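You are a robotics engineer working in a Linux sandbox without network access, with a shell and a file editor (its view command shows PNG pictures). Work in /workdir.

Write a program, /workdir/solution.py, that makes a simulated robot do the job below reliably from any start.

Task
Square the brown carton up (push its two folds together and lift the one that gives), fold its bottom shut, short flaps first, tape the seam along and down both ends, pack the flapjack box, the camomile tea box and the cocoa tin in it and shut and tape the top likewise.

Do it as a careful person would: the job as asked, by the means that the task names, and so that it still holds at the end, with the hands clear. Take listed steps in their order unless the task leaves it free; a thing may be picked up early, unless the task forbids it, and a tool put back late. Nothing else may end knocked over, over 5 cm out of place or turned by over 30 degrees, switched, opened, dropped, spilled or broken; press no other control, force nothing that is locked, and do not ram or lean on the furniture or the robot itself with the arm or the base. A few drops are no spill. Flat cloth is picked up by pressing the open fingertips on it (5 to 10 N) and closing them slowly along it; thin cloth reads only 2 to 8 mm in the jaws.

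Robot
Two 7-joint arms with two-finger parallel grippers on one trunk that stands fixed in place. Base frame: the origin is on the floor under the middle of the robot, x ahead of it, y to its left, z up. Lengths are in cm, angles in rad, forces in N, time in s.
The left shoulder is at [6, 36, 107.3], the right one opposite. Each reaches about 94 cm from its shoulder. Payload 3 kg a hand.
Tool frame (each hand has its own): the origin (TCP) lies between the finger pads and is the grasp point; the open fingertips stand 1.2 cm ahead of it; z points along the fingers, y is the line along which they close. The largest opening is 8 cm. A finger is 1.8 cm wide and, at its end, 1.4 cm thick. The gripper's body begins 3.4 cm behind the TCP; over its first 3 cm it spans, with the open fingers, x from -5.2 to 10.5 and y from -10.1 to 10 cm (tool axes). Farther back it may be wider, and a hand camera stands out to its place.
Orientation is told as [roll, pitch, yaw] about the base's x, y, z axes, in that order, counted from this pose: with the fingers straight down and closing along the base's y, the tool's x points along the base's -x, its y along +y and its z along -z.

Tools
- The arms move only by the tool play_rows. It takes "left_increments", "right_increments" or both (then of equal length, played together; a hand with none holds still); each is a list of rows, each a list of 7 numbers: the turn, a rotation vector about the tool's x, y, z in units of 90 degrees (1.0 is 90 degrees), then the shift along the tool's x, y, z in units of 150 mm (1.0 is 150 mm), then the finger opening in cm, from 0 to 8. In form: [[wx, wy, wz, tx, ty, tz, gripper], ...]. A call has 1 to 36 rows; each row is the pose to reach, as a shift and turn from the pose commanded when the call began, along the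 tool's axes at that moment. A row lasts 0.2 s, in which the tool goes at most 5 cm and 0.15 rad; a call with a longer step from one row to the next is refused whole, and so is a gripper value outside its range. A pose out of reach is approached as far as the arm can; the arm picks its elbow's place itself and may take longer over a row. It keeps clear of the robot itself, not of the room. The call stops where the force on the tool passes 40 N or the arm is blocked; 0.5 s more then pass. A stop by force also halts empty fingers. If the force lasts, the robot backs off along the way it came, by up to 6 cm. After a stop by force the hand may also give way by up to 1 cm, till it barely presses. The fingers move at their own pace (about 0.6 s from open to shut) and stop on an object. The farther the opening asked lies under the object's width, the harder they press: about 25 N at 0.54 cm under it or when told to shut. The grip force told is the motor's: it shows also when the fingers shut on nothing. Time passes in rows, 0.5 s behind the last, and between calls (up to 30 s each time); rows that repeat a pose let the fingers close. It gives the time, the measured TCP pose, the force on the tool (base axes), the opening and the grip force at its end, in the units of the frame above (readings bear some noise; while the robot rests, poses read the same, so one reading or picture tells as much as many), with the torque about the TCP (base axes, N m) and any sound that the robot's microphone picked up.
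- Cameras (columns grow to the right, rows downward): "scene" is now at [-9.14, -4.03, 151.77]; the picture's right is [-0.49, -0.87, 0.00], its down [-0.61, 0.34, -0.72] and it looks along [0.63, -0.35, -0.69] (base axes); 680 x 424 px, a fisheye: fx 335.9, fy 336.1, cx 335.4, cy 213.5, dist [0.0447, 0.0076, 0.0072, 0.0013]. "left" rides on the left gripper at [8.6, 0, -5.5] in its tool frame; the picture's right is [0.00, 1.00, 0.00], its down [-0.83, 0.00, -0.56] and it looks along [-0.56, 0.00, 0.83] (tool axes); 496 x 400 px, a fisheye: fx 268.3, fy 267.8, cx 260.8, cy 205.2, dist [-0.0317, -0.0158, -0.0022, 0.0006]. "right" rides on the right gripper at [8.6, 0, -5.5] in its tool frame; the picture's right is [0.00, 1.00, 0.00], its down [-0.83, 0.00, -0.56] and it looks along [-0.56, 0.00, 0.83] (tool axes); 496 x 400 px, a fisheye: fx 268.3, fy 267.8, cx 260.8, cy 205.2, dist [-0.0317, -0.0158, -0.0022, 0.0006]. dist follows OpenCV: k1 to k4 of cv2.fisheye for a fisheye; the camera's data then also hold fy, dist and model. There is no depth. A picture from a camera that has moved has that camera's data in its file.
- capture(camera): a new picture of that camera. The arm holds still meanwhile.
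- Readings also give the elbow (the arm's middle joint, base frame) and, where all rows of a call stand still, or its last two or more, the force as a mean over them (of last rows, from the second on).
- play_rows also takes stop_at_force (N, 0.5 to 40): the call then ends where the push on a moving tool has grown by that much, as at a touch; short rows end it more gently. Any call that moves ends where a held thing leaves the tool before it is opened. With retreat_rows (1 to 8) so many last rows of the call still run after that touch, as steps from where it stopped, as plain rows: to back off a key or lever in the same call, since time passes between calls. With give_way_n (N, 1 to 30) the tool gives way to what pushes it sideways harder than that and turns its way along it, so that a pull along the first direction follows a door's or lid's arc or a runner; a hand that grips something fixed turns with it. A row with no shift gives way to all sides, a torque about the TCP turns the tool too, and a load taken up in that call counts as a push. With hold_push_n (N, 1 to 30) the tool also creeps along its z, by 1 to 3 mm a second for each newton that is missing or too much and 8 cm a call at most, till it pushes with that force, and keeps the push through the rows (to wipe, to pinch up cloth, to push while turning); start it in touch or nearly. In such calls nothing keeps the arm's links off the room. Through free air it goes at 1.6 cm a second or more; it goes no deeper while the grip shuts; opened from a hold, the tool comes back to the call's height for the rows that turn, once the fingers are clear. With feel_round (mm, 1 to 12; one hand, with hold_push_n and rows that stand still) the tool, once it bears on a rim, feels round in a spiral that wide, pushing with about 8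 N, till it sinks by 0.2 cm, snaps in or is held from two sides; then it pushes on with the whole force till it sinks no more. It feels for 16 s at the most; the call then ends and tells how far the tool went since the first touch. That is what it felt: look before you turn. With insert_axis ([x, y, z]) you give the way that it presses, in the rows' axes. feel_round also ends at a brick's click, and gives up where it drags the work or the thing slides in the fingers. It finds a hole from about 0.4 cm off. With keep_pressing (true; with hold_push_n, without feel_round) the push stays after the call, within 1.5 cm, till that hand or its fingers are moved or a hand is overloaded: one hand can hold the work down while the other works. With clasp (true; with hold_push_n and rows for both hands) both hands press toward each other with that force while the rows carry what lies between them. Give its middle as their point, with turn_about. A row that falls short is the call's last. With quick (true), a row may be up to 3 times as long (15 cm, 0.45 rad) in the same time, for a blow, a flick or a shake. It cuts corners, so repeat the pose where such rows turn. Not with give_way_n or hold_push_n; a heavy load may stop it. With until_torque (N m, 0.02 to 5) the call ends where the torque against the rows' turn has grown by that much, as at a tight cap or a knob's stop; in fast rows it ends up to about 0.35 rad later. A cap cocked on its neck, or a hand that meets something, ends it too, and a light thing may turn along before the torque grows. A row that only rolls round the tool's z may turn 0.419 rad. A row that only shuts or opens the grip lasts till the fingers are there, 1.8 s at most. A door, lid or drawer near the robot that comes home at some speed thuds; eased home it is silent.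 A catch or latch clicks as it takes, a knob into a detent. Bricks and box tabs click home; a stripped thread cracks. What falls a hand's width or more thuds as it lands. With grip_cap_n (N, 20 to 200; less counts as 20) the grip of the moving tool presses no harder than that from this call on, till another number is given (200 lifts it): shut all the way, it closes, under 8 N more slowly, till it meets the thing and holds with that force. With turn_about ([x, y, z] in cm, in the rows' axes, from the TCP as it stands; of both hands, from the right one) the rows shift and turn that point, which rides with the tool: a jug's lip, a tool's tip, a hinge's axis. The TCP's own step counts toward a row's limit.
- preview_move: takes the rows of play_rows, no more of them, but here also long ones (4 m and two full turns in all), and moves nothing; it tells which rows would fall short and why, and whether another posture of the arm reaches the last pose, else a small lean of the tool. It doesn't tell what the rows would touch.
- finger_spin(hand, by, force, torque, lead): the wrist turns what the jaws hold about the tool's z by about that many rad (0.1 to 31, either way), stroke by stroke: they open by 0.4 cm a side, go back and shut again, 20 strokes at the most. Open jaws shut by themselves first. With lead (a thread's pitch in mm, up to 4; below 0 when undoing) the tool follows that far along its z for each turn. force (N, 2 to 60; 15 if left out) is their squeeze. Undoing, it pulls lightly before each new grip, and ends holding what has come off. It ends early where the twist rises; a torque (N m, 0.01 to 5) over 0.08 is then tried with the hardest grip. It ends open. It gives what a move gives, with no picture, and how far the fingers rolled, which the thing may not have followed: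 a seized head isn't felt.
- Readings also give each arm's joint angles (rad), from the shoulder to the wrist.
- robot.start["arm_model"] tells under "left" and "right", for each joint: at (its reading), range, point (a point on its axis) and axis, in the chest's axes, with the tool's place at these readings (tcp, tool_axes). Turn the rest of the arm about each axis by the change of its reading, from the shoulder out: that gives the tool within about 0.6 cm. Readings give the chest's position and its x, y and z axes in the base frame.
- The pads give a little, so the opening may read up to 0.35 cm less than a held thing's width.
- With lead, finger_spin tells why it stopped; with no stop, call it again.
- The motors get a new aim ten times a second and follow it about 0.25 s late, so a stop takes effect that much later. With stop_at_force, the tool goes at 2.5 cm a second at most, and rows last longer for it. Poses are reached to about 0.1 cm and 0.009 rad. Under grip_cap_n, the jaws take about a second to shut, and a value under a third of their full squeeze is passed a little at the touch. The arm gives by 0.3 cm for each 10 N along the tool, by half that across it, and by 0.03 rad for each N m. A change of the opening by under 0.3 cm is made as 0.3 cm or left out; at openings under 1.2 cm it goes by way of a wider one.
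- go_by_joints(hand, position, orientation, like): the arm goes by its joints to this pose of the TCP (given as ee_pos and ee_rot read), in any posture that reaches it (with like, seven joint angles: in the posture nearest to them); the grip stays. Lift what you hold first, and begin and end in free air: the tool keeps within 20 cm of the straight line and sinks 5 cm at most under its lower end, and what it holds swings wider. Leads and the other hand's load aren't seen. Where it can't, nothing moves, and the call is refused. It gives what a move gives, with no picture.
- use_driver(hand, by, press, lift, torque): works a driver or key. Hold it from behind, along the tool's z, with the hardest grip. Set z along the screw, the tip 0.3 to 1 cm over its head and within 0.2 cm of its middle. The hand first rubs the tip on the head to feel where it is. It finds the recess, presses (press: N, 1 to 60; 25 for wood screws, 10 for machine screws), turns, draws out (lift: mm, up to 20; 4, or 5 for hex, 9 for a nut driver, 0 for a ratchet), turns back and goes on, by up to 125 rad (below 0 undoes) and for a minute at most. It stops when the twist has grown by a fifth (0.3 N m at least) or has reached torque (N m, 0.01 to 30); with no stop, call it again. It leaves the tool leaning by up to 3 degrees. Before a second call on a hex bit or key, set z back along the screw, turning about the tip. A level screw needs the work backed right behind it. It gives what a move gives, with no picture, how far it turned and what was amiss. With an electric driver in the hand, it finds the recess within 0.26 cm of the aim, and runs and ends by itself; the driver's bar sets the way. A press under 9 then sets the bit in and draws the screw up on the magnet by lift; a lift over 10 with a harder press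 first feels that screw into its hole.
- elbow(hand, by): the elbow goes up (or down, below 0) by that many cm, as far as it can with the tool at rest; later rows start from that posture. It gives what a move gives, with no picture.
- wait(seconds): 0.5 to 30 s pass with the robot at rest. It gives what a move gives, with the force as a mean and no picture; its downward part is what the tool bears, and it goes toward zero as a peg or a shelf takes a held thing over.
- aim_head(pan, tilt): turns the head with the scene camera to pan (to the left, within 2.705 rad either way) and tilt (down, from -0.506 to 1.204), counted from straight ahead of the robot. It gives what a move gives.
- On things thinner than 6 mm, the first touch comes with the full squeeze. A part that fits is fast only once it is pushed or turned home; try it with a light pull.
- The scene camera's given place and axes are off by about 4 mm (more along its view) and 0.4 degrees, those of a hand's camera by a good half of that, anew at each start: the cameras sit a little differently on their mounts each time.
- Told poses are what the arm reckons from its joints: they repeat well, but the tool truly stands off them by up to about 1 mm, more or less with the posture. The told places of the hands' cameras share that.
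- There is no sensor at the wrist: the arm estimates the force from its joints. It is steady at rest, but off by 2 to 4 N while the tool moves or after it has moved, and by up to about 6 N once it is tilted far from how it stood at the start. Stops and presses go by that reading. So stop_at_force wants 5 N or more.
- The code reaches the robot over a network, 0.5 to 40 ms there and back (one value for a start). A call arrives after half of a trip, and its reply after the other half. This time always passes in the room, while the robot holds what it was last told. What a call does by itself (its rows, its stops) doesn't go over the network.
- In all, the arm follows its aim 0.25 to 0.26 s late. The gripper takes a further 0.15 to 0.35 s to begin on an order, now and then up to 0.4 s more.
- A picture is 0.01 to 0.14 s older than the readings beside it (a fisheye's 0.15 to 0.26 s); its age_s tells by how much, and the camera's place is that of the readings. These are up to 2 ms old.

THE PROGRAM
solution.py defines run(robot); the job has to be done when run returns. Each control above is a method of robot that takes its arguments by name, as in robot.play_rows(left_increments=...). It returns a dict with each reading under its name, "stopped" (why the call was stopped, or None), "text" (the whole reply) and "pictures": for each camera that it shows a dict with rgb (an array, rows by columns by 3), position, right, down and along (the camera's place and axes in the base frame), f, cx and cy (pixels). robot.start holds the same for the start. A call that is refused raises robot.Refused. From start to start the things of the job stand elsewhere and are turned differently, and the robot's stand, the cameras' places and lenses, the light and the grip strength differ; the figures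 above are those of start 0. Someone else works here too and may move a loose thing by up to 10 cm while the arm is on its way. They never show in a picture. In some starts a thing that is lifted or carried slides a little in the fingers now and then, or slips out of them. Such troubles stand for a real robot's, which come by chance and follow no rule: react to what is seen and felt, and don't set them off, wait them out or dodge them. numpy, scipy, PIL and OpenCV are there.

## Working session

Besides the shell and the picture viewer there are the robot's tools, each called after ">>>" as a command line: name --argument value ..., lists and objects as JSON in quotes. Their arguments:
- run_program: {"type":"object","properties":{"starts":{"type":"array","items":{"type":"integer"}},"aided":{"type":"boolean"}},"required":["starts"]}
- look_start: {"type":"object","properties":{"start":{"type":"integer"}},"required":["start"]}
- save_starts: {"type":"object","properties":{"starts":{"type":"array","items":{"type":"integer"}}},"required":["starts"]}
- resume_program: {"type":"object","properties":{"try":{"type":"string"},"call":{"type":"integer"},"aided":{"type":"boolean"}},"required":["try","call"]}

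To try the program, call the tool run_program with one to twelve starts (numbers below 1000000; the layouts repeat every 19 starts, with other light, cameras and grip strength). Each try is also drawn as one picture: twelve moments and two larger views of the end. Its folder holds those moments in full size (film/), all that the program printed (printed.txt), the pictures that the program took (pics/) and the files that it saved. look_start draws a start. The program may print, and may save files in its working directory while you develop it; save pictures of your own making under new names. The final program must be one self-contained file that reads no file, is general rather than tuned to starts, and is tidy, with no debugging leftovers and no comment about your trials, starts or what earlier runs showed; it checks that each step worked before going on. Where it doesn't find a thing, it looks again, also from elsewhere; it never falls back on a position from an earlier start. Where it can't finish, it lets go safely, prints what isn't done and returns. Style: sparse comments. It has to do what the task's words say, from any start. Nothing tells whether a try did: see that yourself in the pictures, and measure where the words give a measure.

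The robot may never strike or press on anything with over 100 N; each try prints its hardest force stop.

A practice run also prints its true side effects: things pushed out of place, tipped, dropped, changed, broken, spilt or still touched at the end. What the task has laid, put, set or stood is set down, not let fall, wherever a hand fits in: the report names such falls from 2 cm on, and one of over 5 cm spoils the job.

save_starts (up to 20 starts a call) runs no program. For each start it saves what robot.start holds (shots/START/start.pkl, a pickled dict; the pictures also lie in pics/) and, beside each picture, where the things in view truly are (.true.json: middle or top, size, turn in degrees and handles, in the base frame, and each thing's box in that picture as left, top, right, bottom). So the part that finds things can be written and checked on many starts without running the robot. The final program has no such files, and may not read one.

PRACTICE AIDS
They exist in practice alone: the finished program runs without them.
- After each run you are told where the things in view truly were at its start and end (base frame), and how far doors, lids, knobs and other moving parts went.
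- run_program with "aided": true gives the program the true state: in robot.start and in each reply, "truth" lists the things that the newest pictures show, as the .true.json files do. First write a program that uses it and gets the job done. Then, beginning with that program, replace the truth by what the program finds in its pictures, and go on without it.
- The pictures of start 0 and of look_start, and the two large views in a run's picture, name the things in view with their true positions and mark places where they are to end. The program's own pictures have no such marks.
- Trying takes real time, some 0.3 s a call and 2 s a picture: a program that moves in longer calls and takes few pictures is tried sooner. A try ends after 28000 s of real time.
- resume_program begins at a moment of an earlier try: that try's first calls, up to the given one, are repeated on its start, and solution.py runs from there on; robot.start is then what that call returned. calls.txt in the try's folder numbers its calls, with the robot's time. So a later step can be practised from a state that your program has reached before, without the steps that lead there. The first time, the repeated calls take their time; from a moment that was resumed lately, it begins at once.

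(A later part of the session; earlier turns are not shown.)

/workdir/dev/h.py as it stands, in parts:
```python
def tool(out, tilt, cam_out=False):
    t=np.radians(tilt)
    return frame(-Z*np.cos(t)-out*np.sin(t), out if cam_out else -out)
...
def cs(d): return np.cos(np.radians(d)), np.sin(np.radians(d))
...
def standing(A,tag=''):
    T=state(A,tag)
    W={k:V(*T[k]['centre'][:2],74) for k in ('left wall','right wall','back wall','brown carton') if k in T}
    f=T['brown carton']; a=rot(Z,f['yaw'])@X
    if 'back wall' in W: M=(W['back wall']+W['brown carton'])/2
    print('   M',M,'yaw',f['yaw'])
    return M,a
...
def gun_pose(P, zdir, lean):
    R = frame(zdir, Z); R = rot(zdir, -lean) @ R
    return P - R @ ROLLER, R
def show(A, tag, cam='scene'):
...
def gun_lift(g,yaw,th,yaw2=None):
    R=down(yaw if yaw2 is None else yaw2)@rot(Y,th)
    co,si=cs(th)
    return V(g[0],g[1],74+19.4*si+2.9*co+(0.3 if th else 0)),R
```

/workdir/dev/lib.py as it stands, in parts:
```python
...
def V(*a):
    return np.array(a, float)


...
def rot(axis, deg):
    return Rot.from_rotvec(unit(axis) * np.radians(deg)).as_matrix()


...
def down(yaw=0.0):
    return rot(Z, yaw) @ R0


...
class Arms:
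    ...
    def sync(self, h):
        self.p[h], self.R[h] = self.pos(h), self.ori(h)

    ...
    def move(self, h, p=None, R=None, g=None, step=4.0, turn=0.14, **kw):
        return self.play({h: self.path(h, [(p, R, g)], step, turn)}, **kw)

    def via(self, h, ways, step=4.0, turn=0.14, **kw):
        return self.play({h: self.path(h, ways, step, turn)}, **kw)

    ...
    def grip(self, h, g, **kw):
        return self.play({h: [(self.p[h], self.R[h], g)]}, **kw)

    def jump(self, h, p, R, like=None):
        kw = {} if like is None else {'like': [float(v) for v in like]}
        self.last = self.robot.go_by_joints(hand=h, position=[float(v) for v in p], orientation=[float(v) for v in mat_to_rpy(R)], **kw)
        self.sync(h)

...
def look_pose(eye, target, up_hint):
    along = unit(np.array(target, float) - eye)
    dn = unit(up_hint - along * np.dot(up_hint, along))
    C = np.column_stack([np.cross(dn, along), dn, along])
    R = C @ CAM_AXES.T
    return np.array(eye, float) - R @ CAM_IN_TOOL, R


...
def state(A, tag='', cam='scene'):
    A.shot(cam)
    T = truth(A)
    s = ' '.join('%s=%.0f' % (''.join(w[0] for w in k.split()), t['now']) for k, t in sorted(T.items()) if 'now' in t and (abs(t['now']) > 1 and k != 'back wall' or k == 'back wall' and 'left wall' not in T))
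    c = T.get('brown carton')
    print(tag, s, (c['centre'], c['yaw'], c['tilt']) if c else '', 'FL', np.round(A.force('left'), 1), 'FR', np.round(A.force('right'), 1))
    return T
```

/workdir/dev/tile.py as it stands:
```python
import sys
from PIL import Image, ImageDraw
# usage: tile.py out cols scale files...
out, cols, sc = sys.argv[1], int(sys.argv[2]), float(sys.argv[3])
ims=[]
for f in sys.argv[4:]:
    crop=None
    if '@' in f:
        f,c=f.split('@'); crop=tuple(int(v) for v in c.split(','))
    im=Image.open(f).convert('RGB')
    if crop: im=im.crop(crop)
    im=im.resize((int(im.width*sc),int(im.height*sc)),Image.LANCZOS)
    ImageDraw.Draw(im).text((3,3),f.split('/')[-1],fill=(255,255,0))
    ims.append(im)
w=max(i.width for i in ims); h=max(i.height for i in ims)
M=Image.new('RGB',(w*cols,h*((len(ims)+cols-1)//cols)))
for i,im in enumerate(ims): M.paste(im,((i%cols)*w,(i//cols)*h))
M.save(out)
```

```bash
cd /workdir && cat > dev/e9.py <<'E'
def run(robot):
    A = Arms(robot)
    M,s=standing(A); t=np.cross(Z,s); yaw=np.degrees(np.arctan2(s[1],s[0]))
    gy=28; u=rot(Z,gy)@X; v=np.cross(Z,u)
    g=V(81.9,-57.9,76.9)-4.1*u-1.5*v
    A.move('right',V(62,-38,108))
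    A.jump('right',V(70,-55,95),down(gy),like=[-0.25,0.7,0,1.6,0,0.9,-0.8])
    R=down(yaw)@rot(Y,-40); tip=R@V(0.9,0,1.2)
    p=M-s*7.5+Z*19-tip
    A.via('left',[(V(*A.p['left'][:2],108),),(p+Z*10,R,5.0),(p+Z*5.5,)])
    A.via('left',[(p+Z*3,None,3.5),(p+Z*1,None,2.5),(p-Z*0.1,)],step=0.5); state(A,'held')
    A.move('left',p-Z*0.7,step=0.5); state(A,'held'); M,s=standing(A); t=np.cross(Z,s)
    A.via('right',[(g+Z*8,None,6.0),(g,)],step=2); A.grip('right',0.0); show(A,'gripped')
    r=V(66,-42,76.9)
    A.via('right',[(g+(r-g)*k,down(gy+(-100-gy)*k)) for k in (.33,.66,1)],step=2,turn=0.1); show(A,'turned')
    A.via('right',[gun_lift(r,-100,th) for th in (5,15,25,35,45,55)],step=2,turn=0.1); show(A,'raised')
    P=M+s*12.55+Z*14.5
    q,Rg=gun_pose(P+s*1.5,t,-20)
    A.via('right',[(q-t*22+Z*3,gun_pose(P,t,0)[1]),(q-t*10,Rg),(q,)],step=3,turn=0.1); show(A,'ready')
    for k in (0.5,0,-0.4,-0.8):
        A.move('right',*gun_pose(P+s*k,t,-20),step=0.3); show(A,'k%s'%k)
    for z in (1.5,3,4.5):
        A.move('right',*gun_pose(P-s*0.8+Z*z,t,-20),step=0.4); show(A,'z%s'%z)
    C=M+s*11.0+Z*18.8
    for a,l in ((30,-15),(60,-5),(90,10)):
        A.move('right',*gun_pose(C+(s*cs(a)[0]+Z*cs(a)[1])*0.9,t,l),step=0.4,turn=0.06); show(A,'a%s'%a)
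    for k in (2,5,8):
        A.move('right',*gun_pose(C+Z*0.9-s*k,t,15),step=0.5,turn=0.06); show(A,'s%s'%k)
E
cat dev/lib.py dev/h.py dev/e9.py > solution.py
```

```text
(no output)
```

>>> resume_program --try "027_start1" --call 223 --aided true

```text
start 1: the program ran to its end; ended at 277 s after 44 calls; force stops 0; side effects: welcome carton back bottom is still touched; welcome carton front bottom is still touched; welcome gun is still touched; picture: runs/029_start1/film.png
truly, at the start (base frame, cm): brown carton middle [66.6, -15.1, 74.2], turned -87.0 degrees; flapjack box middle [71.8, 6.3, 76.1], turned 152.0 degrees; brown carton inside top [61.7, -15.3, 81.8], turned -87.0 degrees; camomile tea box middle [86.4, 13.5, 76.4], turned -152.0 degrees; cocoa tin middle [60.6, 16.3, 76.8], turned 78.0 degrees; brown carton back bottom flap middle [58.1, -30.5, 75.1], turned to 0.0 degrees (shut 90.0, open 0.0); brown carton back wall middle [67.5, -30.0, 75.1], turned to 178.0 degrees (shut 90.0, open 0.0); brown carton front bottom flap middle [57.3, -15.6, 74.2], turned to 0.0 degrees (shut 90.0, open 0.0); brown carton back top flap middle [76.8, -29.5, 75.1], turned to 0.0 degrees (shut 90.0, open 0.0); brown carton left bottom flap middle [57.5, -12.0, 74.8], turned to 0.0 degrees (shut 90.0, open 0.0); brown carton left wall middle [66.4, -11.5, 74.8], turned to 2.0 degrees (shut 90.0, open 0.0); brown carton front top flap middle [76.0, -14.5, 74.2], turned to 0.0 degrees (shut 90.0, open 0.0); brown carton left top flap middle [75.4, -11.0, 74.8], turned to 0.0 degrees (shut 90.0, open 0.0); red tape gun middle [81.9, -57.9, 76.9], turned 28.0 degrees
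truly, at the end (base frame, cm): brown carton middle [56.2, -10.9, 87.1], turned -27.0 degrees; flapjack box middle [71.1, 37.1, 76.1], turned -180.0 degrees; brown carton inside top [59.7, -4.1, 92.1], turned -27.0 degrees; cocoa tin middle [56.0, 37.1, 76.8], turned 78.0 degrees; brown carton left bottom flap middle [53.3, -1.0, 92.3], turned to 90.0 degrees (shut 90.0, open 0.0); red tape gun middle [64.4, -6.3, 109.0], turned -26.0 degrees; brown carton back bottom flap middle [62.0, -0.9, 92.7], turned to 90.3 degrees (shut 90.0, open 0.0); brown carton left wall middle [50.0, 0.9, 87.1], turned to 87.4 degrees (shut 90.0, open 0.0); brown carton front bottom flap middle [57.9, -7.5, 92.7], turned to 90.3 degrees (shut 90.0, open 0.0); brown carton back wall middle [63.7, 2.5, 87.1], turned to 92.6 degrees (shut 90.0, open 0.0); brown carton left top flap middle [50.0, 0.9, 78.1], turned to 0.0 degrees (shut 90.0, open 0.0); brown carton back top flap middle [63.7, 2.3, 77.8], turned to 2.6 degrees (shut 90.0, open 0.0); brown carton front top flap middle [56.2, -10.8, 77.8], turned to 1.1 degrees (shut 90.0, open 0.0)
truly, parts that move: brown carton back bottom flap turns from 90 (shut) to 0 (open) degrees: 0 at the start, 0 to 90.3 on the way, 90.3 at the end; brown carton back wall turns from 90 (shut) to 0 (open) degrees: 178 at the start, 92.6 to 178 on the way, 92.6 at the end; brown carton front bottom flap turns from 90 (shut) to 0 (open) degrees: 0 at the start, 0 to 90.3 on the way, 90.3 at the end; brown carton back top flap turns from 90 (shut) to 0 (open) degrees: 0 at the start, 0 to 2.9 on the way, 2.6 at the end; brown carton left bottom flap turns from 90 (shut) to 0 (open) degrees: 0 at the start, 0 to 90 on the way, 90 at the end; brown carton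 left wall turns from 90 (shut) to 0 (open) degrees: 2 at the start, 2 to 87.4 on the way, 87.4 at the end; brown carton front top flap turns from 90 (shut) to 0 (open) degrees: 0 at the start, 0 to 1.6 on the way, 1.1 at the end; brown carton left top flap turns from 90 (shut) to 0 (open) degrees: 0 at the start, 0 to 0 on the way, 0 at the end
-10.9, 87.1], -27.0)  
raised FR[ 1.1  1.2 -3.8] FL[-2.4  3.5 10.8] T[ 0.17  0.25 -0.14] w2.20 c[-4.1  1.8  0. ] piv 0.3 tw 10.6 bbf=90 btf=3 fbf=90 ftf=1 ([56.2, -10.9, 87.1], -27.0)  
ready FR[-2.4 -3.2 -3.5] FL[-3.   3.2 11.6] T[ 0.02  0.09 -0.1 ] w2.20 c[-4.1  1.8  0. ] piv 0.7 tw 10.9 bbf=90 btf=3 fbf=90 ftf=1 ([56.2, -10.9, 87.1], -27.0)  
k0.5 FR[-0.5 -1.  -2.4] FL[-3.   3.9 11.6] T[ 0.03 -0.06  0.12] w2.20 c[-4.1  1.8  0. ] piv 0.4 tw 10.4 bbf=90 btf=3 fbf=90 ftf=1 ([56.2, -10.9, 87.1], -27.0)  
k0 FR[-1.  -0.6 -2.5] FL[-3.1  3.6 11.5] T[ 0.03 -0.07  0.  ] w2.20 c[-4.1  1.7  0. ] piv 0.5 tw 10.1 bbf=90 btf=3 fbf=90 ftf=1 ([56.2, -10.9, 87.1], -27.0)  
k-0.4 FR[ 1.1 -2.4 -2.4] FL[-3.1  3.7 11.7] T[ 0.23 -0.06 -0.35] w2.20 c[-4.1  1.7 -0. ] piv 0.3 tw 10.5 bbf=90 btf=3 fbf=90 ftf=1 ([56.2, -10.9, 87.1], -27.0)  
k-0.8 FR[ 2.5 -3.4 -2.9] FL[-3.5  4.2 12.1] T[-0.01  0.01 -0.55] w2.20 c[-4.1  1.8  0.1] piv 0.8 tw 11.0 bbf=90 btf=3 fbf=90 ftf=1 ([56.2, -10.9, 87.1], -27.0)  ['heard: rip']
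z1.5 FR[ 1.9 -2.8 -3.6] FL[-3.1  3.9 11.5] T[ 0.05 -0.06 -0.57] w2.20 c[-4.1  1.8  0. ] piv 0.3 tw 11.3 bbf=90 btf=3 fbf=90 ftf=1 ([56.2, -10.9, 87.1], -27.0)  
z3 FR[ 1.8 -3.  -3.1] FL[-3.2  3.7 11.5] T[ 0.   -0.12 -0.55] w2.20 c[-4.   1.8  0.1] piv 0.3 tw 11.4 bbf=90 btf=3 fbf=90 ftf=1 ([56.2, -10.9, 87.1], -27.0)  
z4.5 FR[ 0.7 -2.7 -3.1] FL[-3.1  4.1 11.7] T[-0.13 -0.05 -0.42] w2.20 c[-4.1  1.8  0.1] piv 0.9 tw 11.3 bbf=90 btf=3 fbf=90 ftf=1 ([56.2, -10.9, 87.1], -27.0)  
a30 FR[ 0.7 -2.8 -3.9] FL[-3.4  3.8 11.7] T[ 0.05  0.12 -0.47] w2.20 c[-4.1  1.8  0. ] piv 0.7 tw 11.5 bbf=90 btf=3 fbf=90 ftf=1 ([56.2, -10.9, 87.1], -27.0)  ['heard: rip']
a60 FR[ 1.5 -5.   0.6] FL[-3.2  4.  11.6] T[ 0.24 -0.14 -0.27] w2.20 c[-4.2  1.8  0. ] piv 0.7 tw 11.1 bbf=90 btf=3 fbf=90 ftf=1 ([56.2, -10.9, 87.1], -27.0)  ['heard: rip']
a90 FR[ 1.9 -3.1  0.9] FL[-3.   3.9 11.4] T[ 0.11 -0.27 -0.48] w2.24 c[-4.1  1.8 -0. ] piv 0.3 tw 11.4 bbf=90 btf=3 fbf=90 ftf=1 ([56.2, -10.9, 87.1], -27.0)  
s2 FR[ 1.3 -3.8  2.2] FL[-2.7  3.9 11.3] T[ 0.05 -0.12 -0.54] w2.36 c[-4.   2.2  0. ] piv 0.9 tw 16.4 bbf=90 btf=3 fbf=90 ftf=1 ([56.2, -10.9, 87.1], -27.0)  
s5 FR[-0.6 -2.1  7.4] FL[-2.2  3.4 10.6] T[ 0.1  -0.33 -0.27] w2.39 c[-4.1  2.1  0. ] piv 0.5 tw 15.9 bbf=90 btf=3 fbf=90 ftf=1 ([56.2, -10.9, 87.1], -27.0)  ['heard: rip']
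s8 FR[-0.7 -1.8  8.7] FL[-2.4  3.6 11. ] T[ 0.08 -0.24 -0.35] w2.36 c[-4.1  2.2  0.1] piv 0.8 tw 16.3 bbf=90 btf=3 fbf=90 ftf=1 ([56.2, -10.9, 87.1], -27.0)  ['heard: rip']
```

```bash
cd /workdir && head -8 runs/029_start1/printed.txt | cut -c1-200; tail -1 runs/029_start1/calls.txt; python3 dev/tile.py /tmp/a.png 3 2 $(ls runs/029_start1/pics/*_scene.png | tail -12 | sed -n '1p;4p;7p;10p;11p;12p' | sed 's/$/@220,70,470,290/')
```

```text
 bbf=44 btf=2 fbf=53 ftf=2 lbf=89 lw=87 rbf=89 ([56.6, -9.9, 87.1], -30.0, 90) FL [-0.8  1.8 -0.7] FR [0.  1.9 1.2]
   M [60.75 -3.4  74.  ] yaw -30.0
held bbf=82 btf=2 fbf=85 ftf=2 lbf=90 lw=87 rbf=90 ([56.2, -11.0, 87.1], -27.0, 90) FL [-2.4  2.6 16.4] FR [-0.4  1.1 -1. ]
held bbf=90 btf=3 fbf=90 lbf=90 lw=87 rbf=90 ([56.2, -10.9, 87.1], -27.0, 90) FL [-2.5  3.6 11.1] FR [-0.8  0.7 -1. ]
 bbf=90 btf=3 fbf=90 lbf=90 lw=87 rbf=90 ([56.2, -10.9, 87.1], -27.0, 90) FL [-2.5  3.6 11.1] FR [-0.8  0.7 -1. ]
   M [60.  -4.2 74. ] yaw -27.0
gripped FR[ 0.1  3.1 -0.7] FL[-2.5  3.8 11.4] T[ 0.65 -0.11 -0.02] w2.20 c[-4.1  1.7  0. ] piv 0.0 tw 10.2 bbf=90 btf=3 fbf=90 ftf=1 ([56.2, -10.9, 87.1], -27.0)  
turned FR[-0.9  0.2  1.4] FL[-2.7  2.9 11. ] T[-0.21  0.07 -0.13] w2.20 c[-4.2  1.7 -0. ] piv -0.1 tw 10.5 bbf=90 btf=3 fbf=90 ftf=1 ([56.2, -10.9, 87.1], -27.0)  
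267 277.2 s capture
```

View /tmp/a.png

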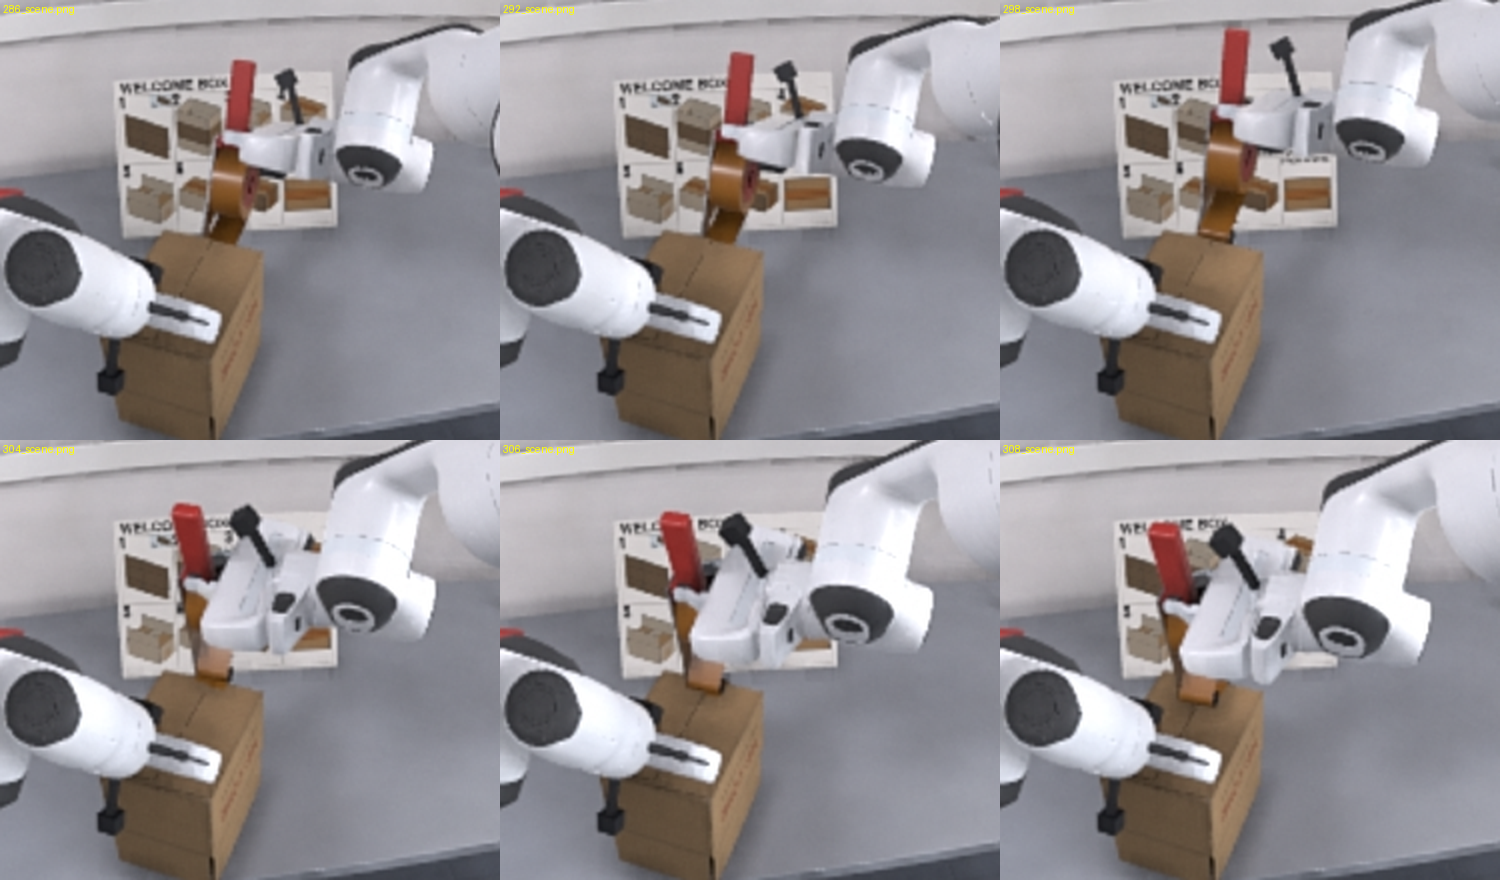

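View /workdir/runs/029_start1/film.png

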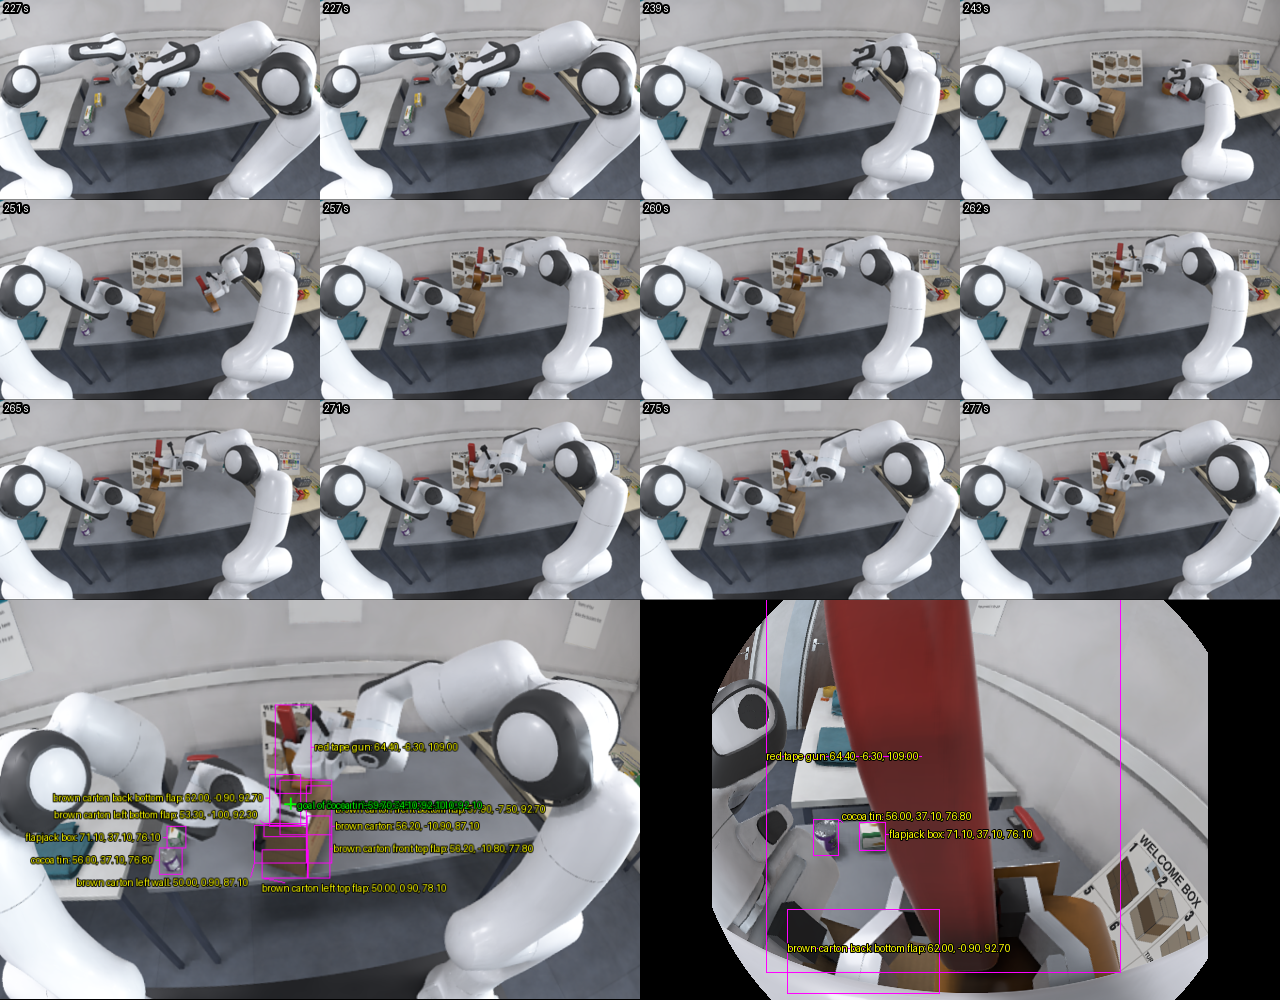

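```bash
cd /workdir
cat > dev/e10.py <<'E'
def run(robot):
    A = Arms(robot)
    M=V(60,-4.2,74); s=rot(Z,-27)@X; t=np.cross(Z,s)
    A.g['left']=2.5
    C=M+s*11.0+Z*18.8
    A.sync('right'); A.p['right'],A.R['right']=gun_pose(C+Z*0.9-s*8,t,15) if 0 else (A.p['right'],A.R['right'])
    A.move('left',A.p['left']+Z*1.5,step=0.3); show(A,'left up 1.5')
    A.move('left',A.p['left']+Z*5-s*3+t*4,step=1); show(A,'left up')
    pl,Rl=look_pose(M+t*22+Z*28+s*2,M+Z*18+s*2,Z)
    A.move('left',pl,Rl); show(A,'look','left')
    R=tool(t,50,True); q=M+t*6.3+Z*19-R@V(0.9,0,1.2)
    A.via('left',[(q+Z*3+t*4,R,4.0),(q+Z*0.5,)]); A.move('left',q-Z*0.6,step=0.3); show(A,'side hold')
    for k,l in ((12,20),(17,25),(21,30)):
        A.move('right',*gun_pose(C+Z*1.0-s*k,t,l),step=0.5,turn=0.06); show(A,'s%s'%k)
    C2=M-s*11.0+Z*18.8
    for a,l in ((90,32),(60,38),(30,45),(0,52)):
        A.move('right',*gun_pose(C2+(-s*cs(a)[0]+Z*cs(a)[1])*0.9,t,l),step=0.4,turn=0.06); show(A,'a%s'%a)
    for z in (2,4.5):
        A.move('right',*gun_pose(C2-s*0.9-Z*z,t,55),step=0.4); show(A,'z%s'%z)
    for l in (45,35,28,20,12):
        A.move('right',*gun_pose(C2-s*0.9-Z*4.5,t,l),step=0.4,turn=0.05); show(A,'l%s'%l)
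    A.move('right',*gun_pose(C2-s*3-Z*4.5,t,12),step=0.4,turn=0.05); show(A,'off')
    A.move('right',*gun_pose(C2-s*6-Z*3.5,t,12),step=0.4,turn=0.05); show(A,'off')
    A.move('left',q+Z*3+t*4)
    pl,Rl=look_pose(M+t*17+Z*24-s*20,M+Z*17-s*11,Z)
    A.move('left',pl,Rl); show(A,'look','left')
E
cat dev/lib.py dev/h.py dev/e10.py > solution.py
```

```text
(no output)
```

>>> resume_program --try "029_start1" --call 267 --aided true

```text
start 1: the program ran to its end; ended at 325 s after 44 calls; force stops 0; side effects: welcome gun is still touched; picture: runs/030_start1/film.png
truly, at the start (base frame, cm): brown carton middle [66.6, -15.1, 74.2], turned -87.0 degrees; flapjack box middle [71.8, 6.3, 76.1], turned 152.0 degrees; brown carton inside top [61.7, -15.3, 81.8], turned -87.0 degrees; camomile tea box middle [86.4, 13.5, 76.4], turned -152.0 degrees; cocoa tin middle [60.6, 16.3, 76.8], turned 78.0 degrees; brown carton back bottom flap middle [58.1, -30.5, 75.1], turned to 0.0 degrees (shut 90.0, open 0.0); brown carton back wall middle [67.5, -30.0, 75.1], turned to 178.0 degrees (shut 90.0, open 0.0); brown carton front bottom flap middle [57.3, -15.6, 74.2], turned to 0.0 degrees (shut 90.0, open 0.0); brown carton back top flap middle [76.8, -29.5, 75.1], turned to 0.0 degrees (shut 90.0, open 0.0); brown carton left bottom flap middle [57.5, -12.0, 74.8], turned to 0.0 degrees (shut 90.0, open 0.0); brown carton left wall middle [66.4, -11.5, 74.8], turned to 2.0 degrees (shut 90.0, open 0.0); brown carton front top flap middle [76.0, -14.5, 74.2], turned to 0.0 degrees (shut 90.0, open 0.0); brown carton left top flap middle [75.4, -11.0, 74.8], turned to 0.0 degrees (shut 90.0, open 0.0); red tape gun middle [81.9, -57.9,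 76.9], turned 28.0 degrees
truly, at the end (base frame, cm): flapjack box middle [71.1, 37.1, 76.1], turned -180.0 degrees; brown carton inside top [60.5, -2.2, 92.0], turned -27.0 degrees; camomile tea box middle [85.2, 31.8, 76.4], turned -173.0 degrees; cocoa tin middle [56.0, 37.1, 76.8], turned 78.0 degrees; red tape gun middle [49.3, 1.8, 106.4], turned -14.0 degrees; brown carton left bottom flap middle [54.2, 0.8, 92.2], turned to 90.0 degrees (shut 90.0, open 0.0); brown carton left wall middle [50.8, 2.6, 87.0], turned to 87.4 degrees (shut 90.0, open 0.0); brown carton back bottom flap middle [62.9, 0.9, 92.5], turned to 90.3 degrees (shut 90.0, open 0.0); brown carton front bottom flap middle [58.8, -5.7, 92.6], turned to 90.3 degrees (shut 90.0, open 0.0); brown carton back wall middle [64.6, 4.2, 86.9], turned to 92.6 degrees (shut 90.0, open 0.0); brown carton left top flap middle [50.8, 2.5, 78.0], turned to 0.2 degrees (shut 90.0, open 0.0); brown carton back top flap middle [64.0, 3.2, 77.6], turned to 15.8 degrees (shut 90.0, open 0.0); brown carton front top flap middle [56.9, -9.5, 77.8], turned to -3.2 degrees (shut 90.0, open 0.0); brown carton right top flap middle [70.7, -7.7, 78.0], turned to -0.0 degrees (shut 90.0, open 0.0)
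truly, parts that move: brown carton back bottom flap turns from 90 (shut) to 0 (open) degrees: 0 at the start, 0 to 90.3 on the way, 90.3 at the end; brown carton back wall turns from 90 (shut) to 0 (open) degrees: 178 at the start, 92.6 to 178 on the way, 92.6 at the end; brown carton front bottom flap turns from 90 (shut) to 0 (open) degrees: 0 at the start, 0 to 90.4 on the way, 90.3 at the end; brown carton back top flap turns from 90 (shut) to 0 (open) degrees: 0 at the start, 0 to 19.1 on the way, 15.8 at the end; brown carton left bottom flap turns from 90 (shut) to 0 (open) degrees: 0 at the start, 0 to 90.1 on the way, 90 at the end; brown carton left wall turns from 90 (shut) to 0 (open) degrees: 2 at the start, 2 to 87.4 on the way, 87.4 at the end; brown carton front top flap turns from 90 (shut) to 0 (open) degrees: 0 at the start, -3.2 to 1.6 on the way, -3.2 at the end; brown carton left top flap turns from 90 (shut) to 0 (open) degrees: 0 at the start, 0 to 0.2 on the way, 0.2 at the end
p']
s21 FR[-0.6 -1.9  0.4] FL[-0.8  3.1 23.8] T[-0.02  0.22 -0.22] w2.28 c[-4.1  1.9  0. ] piv 0.2 tw 12.9 bbf=90 btf=3 fbf=90 ([56.2, -10.9, 87.1], -27.0)  ['heard: rip']
a90 FR[-0.6 -1.1  2.3] FL[-0.8  3.1 24.2] T[-0.01  0.07 -0.22] w2.28 c[-4.1  1.9 -0. ] piv 0.1 tw 12.9 bbf=90 btf=3 fbf=90 ([56.2, -10.9, 87.1], -27.0)  ['heard: rip']
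a60 FR[-1.4 -0.9  4.2] FL[ 0.5  2.8 22.7] T[ 0.08 -0.08 -0.29] w2.24 c[-4.1  1.9 -0. ] piv -0.4 tw 12.7 bbf=90 btf=3 fbf=90 ([56.2, -10.9, 87.1], -27.0)  
a30 FR[-0.9 -2.7  5.4] FL[ 0.3  2.9 22.7] T[ 0.02  0.   -0.59] w2.24 c[-4.1  1.9 -0. ] piv -0.1 tw 13.1 bbf=90 btf=3 fbf=90 ftf=1 ([56.2, -10.9, 87.1], -27.0)  
a0 FR[-1.6 -0.5  6.1] FL[ 0.3  2.8 22.8] T[ 0.29 -0.13 -0.69] w2.32 c[-4.1  2.   0.1] piv 0.5 tw 14.3 bbf=90 btf=3 fbf=90 ftf=1 ([56.2, -10.9, 87.1], -27.0)  
z2 FR[-1.1  0.4  6.9] FL[-0.9  1.9 21.5] T[ 0.26 -0.05 -0.82] w2.55 c[-3.7  2.4 -0. ] piv -0.3 tw 20.8 bbf=90 btf=3 fbf=90 ftf=1 ([56.2, -10.9, 87.1], -27.0)  
z4.5 FR[-1.9 -1.8  7.7] FL[-0.6  1.8 21.7] T[ 0.22 -0.08 -1.13] w2.93 c[-3.3  3.   0. ] piv -0.1 tw 29.6 bbf=90 btf=3 fbf=90 ftf=1 ([56.2, -10.9, 87.1], -27.0)  ['heard: rip']
l45 FR[-2.8 -2.3  9.7] FL[-1.2  2.  22.2] T[ 0.3  -0.4  -1.12] w3.08 c[-3.2  3.2 -0. ] piv -0.3 tw 32.2 bbf=90 btf=3 fbf=90 ftf=1 ([56.2, -10.9, 87.1], -27.0)  ['heard: rip']
l35 FR[-3.1 -0.5 16.1] FL[-1.2  1.8 21.6] T[ 0.32 -0.63 -1.8 ] w3.19 c[-3.1  3.3  0. ] piv 1.5 tw 34.7 bbf=90 btf=3 fbf=90 ([56.2, -10.8, 87.1], -27.0)  ['heard: rip']
l28 FR[-5.5 -0.2 18.6] FL[-1.3  1.9 21.3] T[ 0.07 -0.54 -2.13] w3.38 c[-3.1  3.5  0.2] piv 4.3 tw 37.4 bbf=90 btf=4 fbf=90 ([56.3, -10.7, 87.1], -27.0)  ['heard: rip']
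l20 FR[-5.6 -1.  22.8] FL[-0.2  2.2 18.1] T[ 0.04 -0.31 -2.42] w3.69 c[-2.9  3.8  0.2] piv 7.6 tw 42.5 bbf=90 btf=12 fbf=90 ([56.8, -9.8, 87.1], -27.0)  ['heard: rip']
l12 FR[-6.4  0.5 29.8] FL[-0.3  3.1 12.9] T[-0.2  -0.01 -3.09] w4.03 c[-2.8  4.1  0.4] piv 13.1 tw 47.1 bbf=90 btf=19 fbf=90 ([57.2, -8.9, 86.9], -27.0)  ['heard: rip']
off FR[ 2.1 -4.9 18.6] FL[-0.6  3.  13.4] T[-0.4  -0.07 -2.85] w4.22 c[-2.7  4.3  0.5] piv 14.7 tw 49.5 bbf=90 btf=19 fbf=90 ([57.2, -8.9, 86.9], -27.0)  ['heard: rip']
off FR[-0.1 -3.   8.9] FL[-0.2  2.8 14.1] T[ 0.12  0.11 -1.16] w4.37 c[-2.7  4.5  0.4] piv 14.8 tw 50.8 bbf=90 btf=19 fbf=90 ([57.2, -8.8, 87.1], -27.0)  ['heard: rip']
look FR[-2.2 -2.  10.4] FL[-2.   2.4  2. ] T[-0.1  -0.21 -1.18] w4.33 c[-2.8  4.5  0.5] piv 16.0 tw 50.8 bbf=90 btf=16 fbf=90 ftf=-3 ([57.0, -9.2, 87.1], -27.0)
```

```bash
cd /workdir && head -7 runs/030_start1/printed.txt | cut -c1-200; ls runs/030_start1/pics/*png | wc -l; python3 dev/tile.py /tmp/a.png 4 1.6 $(ls runs/030_start1/pics/*_scene.png | sed -n '2p;5p;8p;10p;11p;12p;13p;19p' | sed 's/$/@210,70,460,330/');  python3 dev/tile.py /tmp/b.png 2 1.5 runs/030_start1/pics/*_left.png
```

```text
left up 1.5 FR[-0.5 -1.6  8.3] FL[-2.6  3.3  1.6] T[ 0.14 -0.21 -0.32] w2.36 c[-4.1  2.2  0. ] piv 0.8 tw 16.4 bbf=90 btf=3 fbf=90 ftf=1 ([56.2, -10.9, 87.1], -27.0)  
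left up FR[-0.9 -1.1  7.4] FL[-2.4  3.1  0.4] T[ 0.03 -0.06 -0.3 ] w2.36 c[-4.1  2.1 -0. ] piv -0.1 tw 16.2 bbf=90 btf=3 fbf=90 ftf=1 ([56.2, -10.9, 87.1], -27.0)  
look FR[-1.2 -0.5  8.7] FL[-0.8  0.7  0.6] T[ 0.15 -0.19 -0.27] w2.36 c[-4.1  2.1 -0.1] piv -0.4 tw 15.8 bbf=90 btf=3 fbf=90 ftf=1 ([56.2, -10.9, 87.1], -27.0)  
side hold FR[-0.4 -0.9  7.4] FL[-0.8  3.1 23.7] T[ 0.13 -0.24 -0.35] w2.36 c[-4.1  2.1 -0. ] piv -0.2 tw 16.3 bbf=90 btf=3 fbf=90 ([56.2, -10.9, 87.1], -27.0)  
s12 FR[-0.5 -2.7  5.9] FL[-1.   3.2 23.9] T[ 0.28 -0.21 -0.22] w2.36 c[-4.1  2.2  0. ] piv 0.2 tw 16.3 bbf=90 btf=3 fbf=90 ([56.2, -10.9, 87.1], -27.0)  ['heard: rip, rip']
s17 FR[-0.6 -2.8  3.7] FL[-0.9  2.9 24.2] T[ 0.17 -0.02 -0.35] w2.32 c[-4.1  2.1 -0. ] piv -0.4 tw 15.2 bbf=90 btf=3 fbf=90 ([56.2, -10.9, 87.1], -27.0)  ['heard: rip, rip']
s21 FR[-0.6 -1.9  0.4] FL[-0.8  3.1 23.8] T[-0.02  0.22 -0.22] w2.28 c[-4.1  1.9  0. ] piv 0.2 tw 12.9 bbf=90 btf=3 fbf=90 ([56.2, -10.9, 87.1], -27.0)  ['heard: rip']
22
```

View /tmp/a.png

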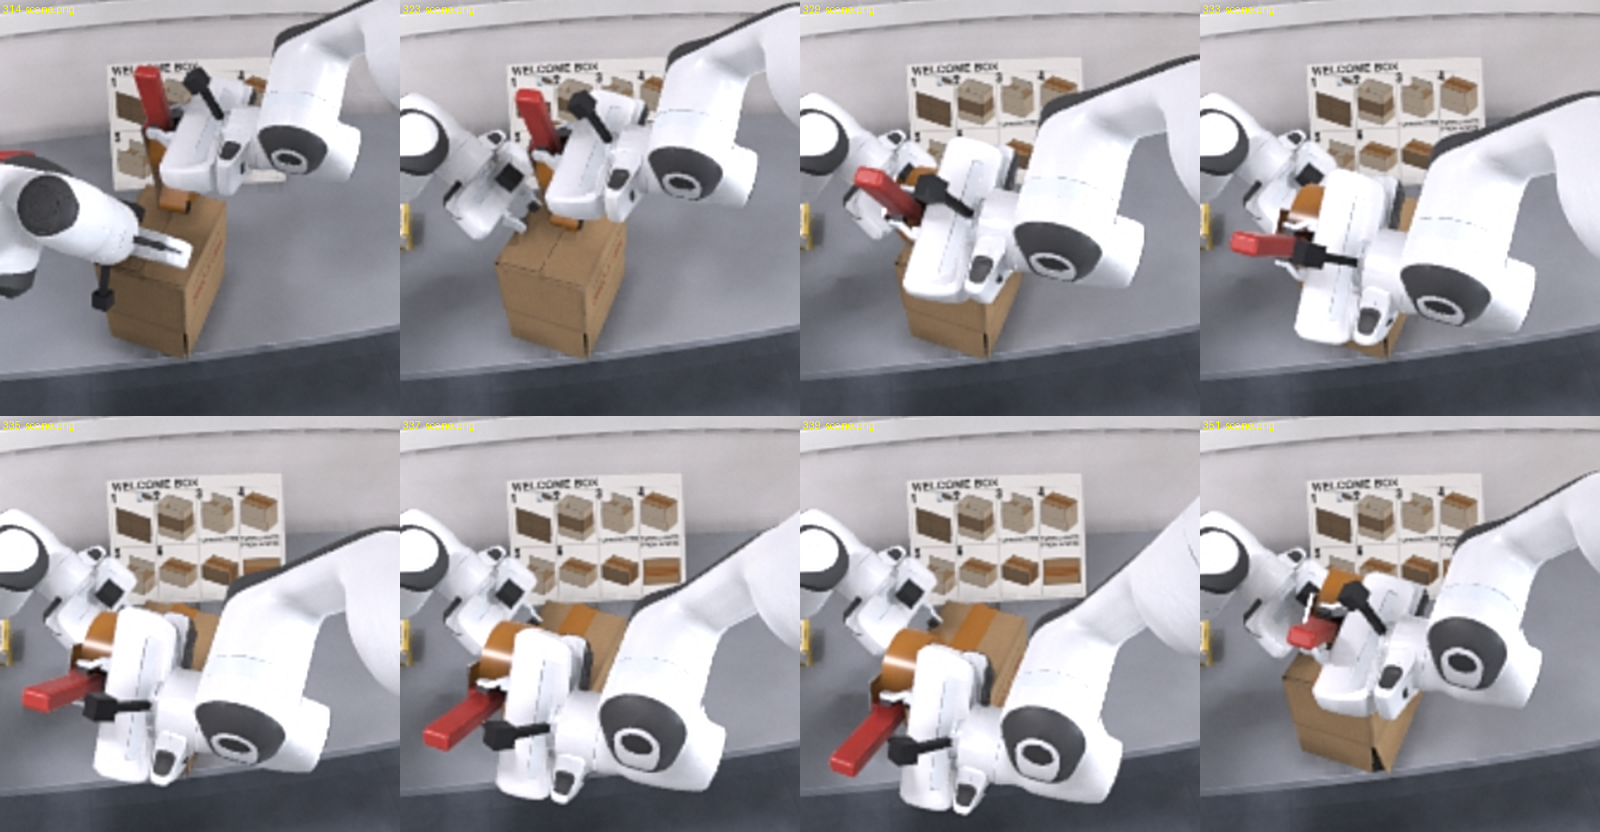

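View /tmp/b.png

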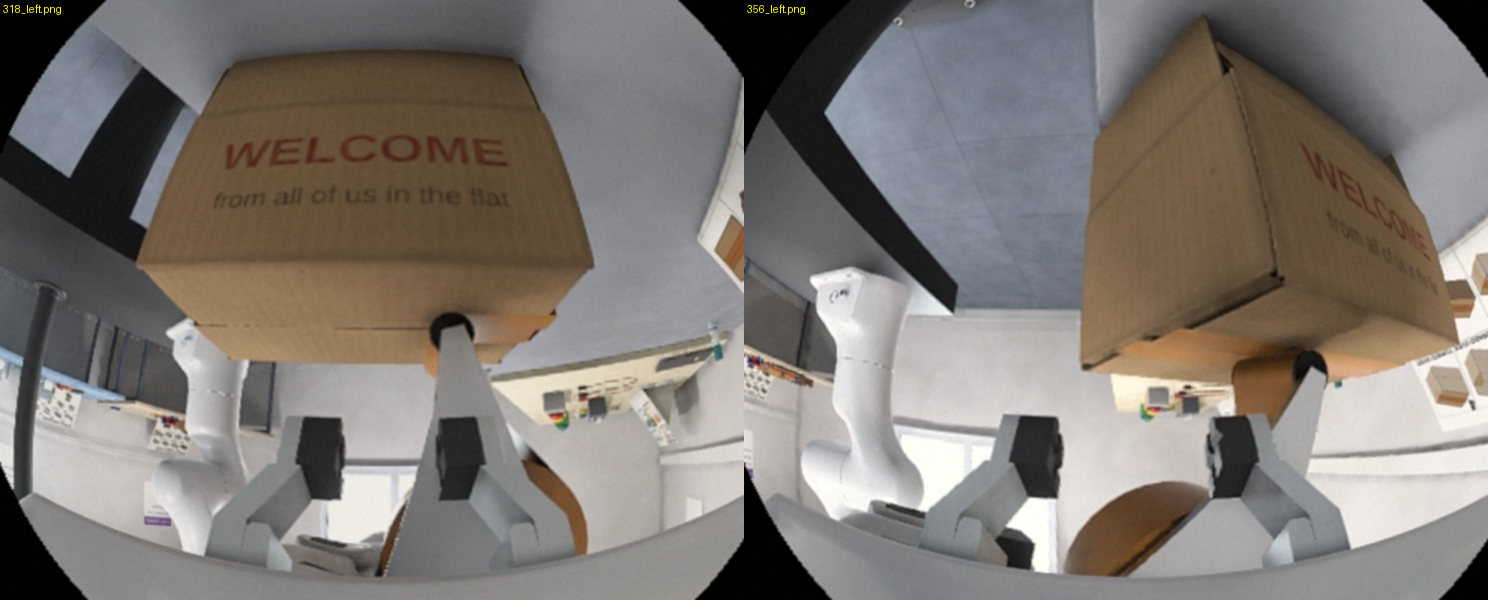

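```bash
cd /workdir && sed -n '244,258p' runs/029_start1/calls.txt | tr '\n' ';'
cat > dev/e10.py <<'E'
def run(robot):
    A = Arms(robot)
    M=V(60,-4.2,74); s=rot(Z,-27)@X; t=np.cross(Z,s)
    A.g['left']=2.5
    def G(x,z,l,step=0.5,tag=''):
        A.move('right',*gun_pose(M+s*x+Z*(19+z),t,l),step=step,turn=0.06); show(A,'%s %s %s'%(x,z,l))
    G(11.7,1.15,-15); G(10.5,1.15,-10); G(9,0.85,-5); G(3,0.85,5)
    A.via('left',[(A.p['left']+Z*1.5,),(A.p['left']+Z*6-s*3+t*6,)],step=1)
    R=tool(t,50,True); q=M+t*6.3+Z*19-R@V(0.9,0,1.2)
    A.via('left',[(q+Z*5+t*6,R,4.0),(q+Z*0.5,)]); A.move('left',q-Z*0.4,step=0.3)
    G(-4,0.85,10); G(-11,0.9,12); G(-12.1,0.8,15); G(-12.7,0.3,20); G(-12.7,-0.5,30); G(-12.1,-1.5,42); G(-11.9,-3,45); G(-11.9,-4.8,45)
    for l in (36,30,24,18):
        G(-11.9,-4.8,l)
    G(-14,-4.8,18); G(-17,-4.8,18); G(-20,2,18)
    A.move('left',q+Z*3+t*4)
    A.via('right',[(A.p['right']-t*20+s*10,)],step=2)
    pl,Rl=look_pose(M+t*12+Z*24-s*22,M+Z*17-s*11,Z)
    A.move('left',pl,Rl); show(A,'look','left')
    pl2,Rl2=look_pose(M+t*16+Z*25,M+Z*17,Z)
    pl,Rl=look_pose(M+t*14+Z*24+s*19,M+Z*17+s*11,Z)
    A.via('left',[(pl2+Z*3,Rl2),(pl,Rl)]); show(A,'look','left')
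E
cat dev/lib.py dev/h.py dev/e10.py > solution.py; grep -c . runs/029_start1/printed.txt
```

```text
244 257.6 s play_rows;245 257.6 s capture;246 258.6 s play_rows;247 258.6 s capture;248 259.5 s play_rows;249 259.6 s capture;250 260.9 s play_rows;251 260.9 s capture;252 262.3 s play_rows;253 262.3 s capture;254 263.7 s play_rows;255 263.7 s capture;256 265.2 s play_rows;257 265.3 s capture;258 267.8 s play_rows;23
```

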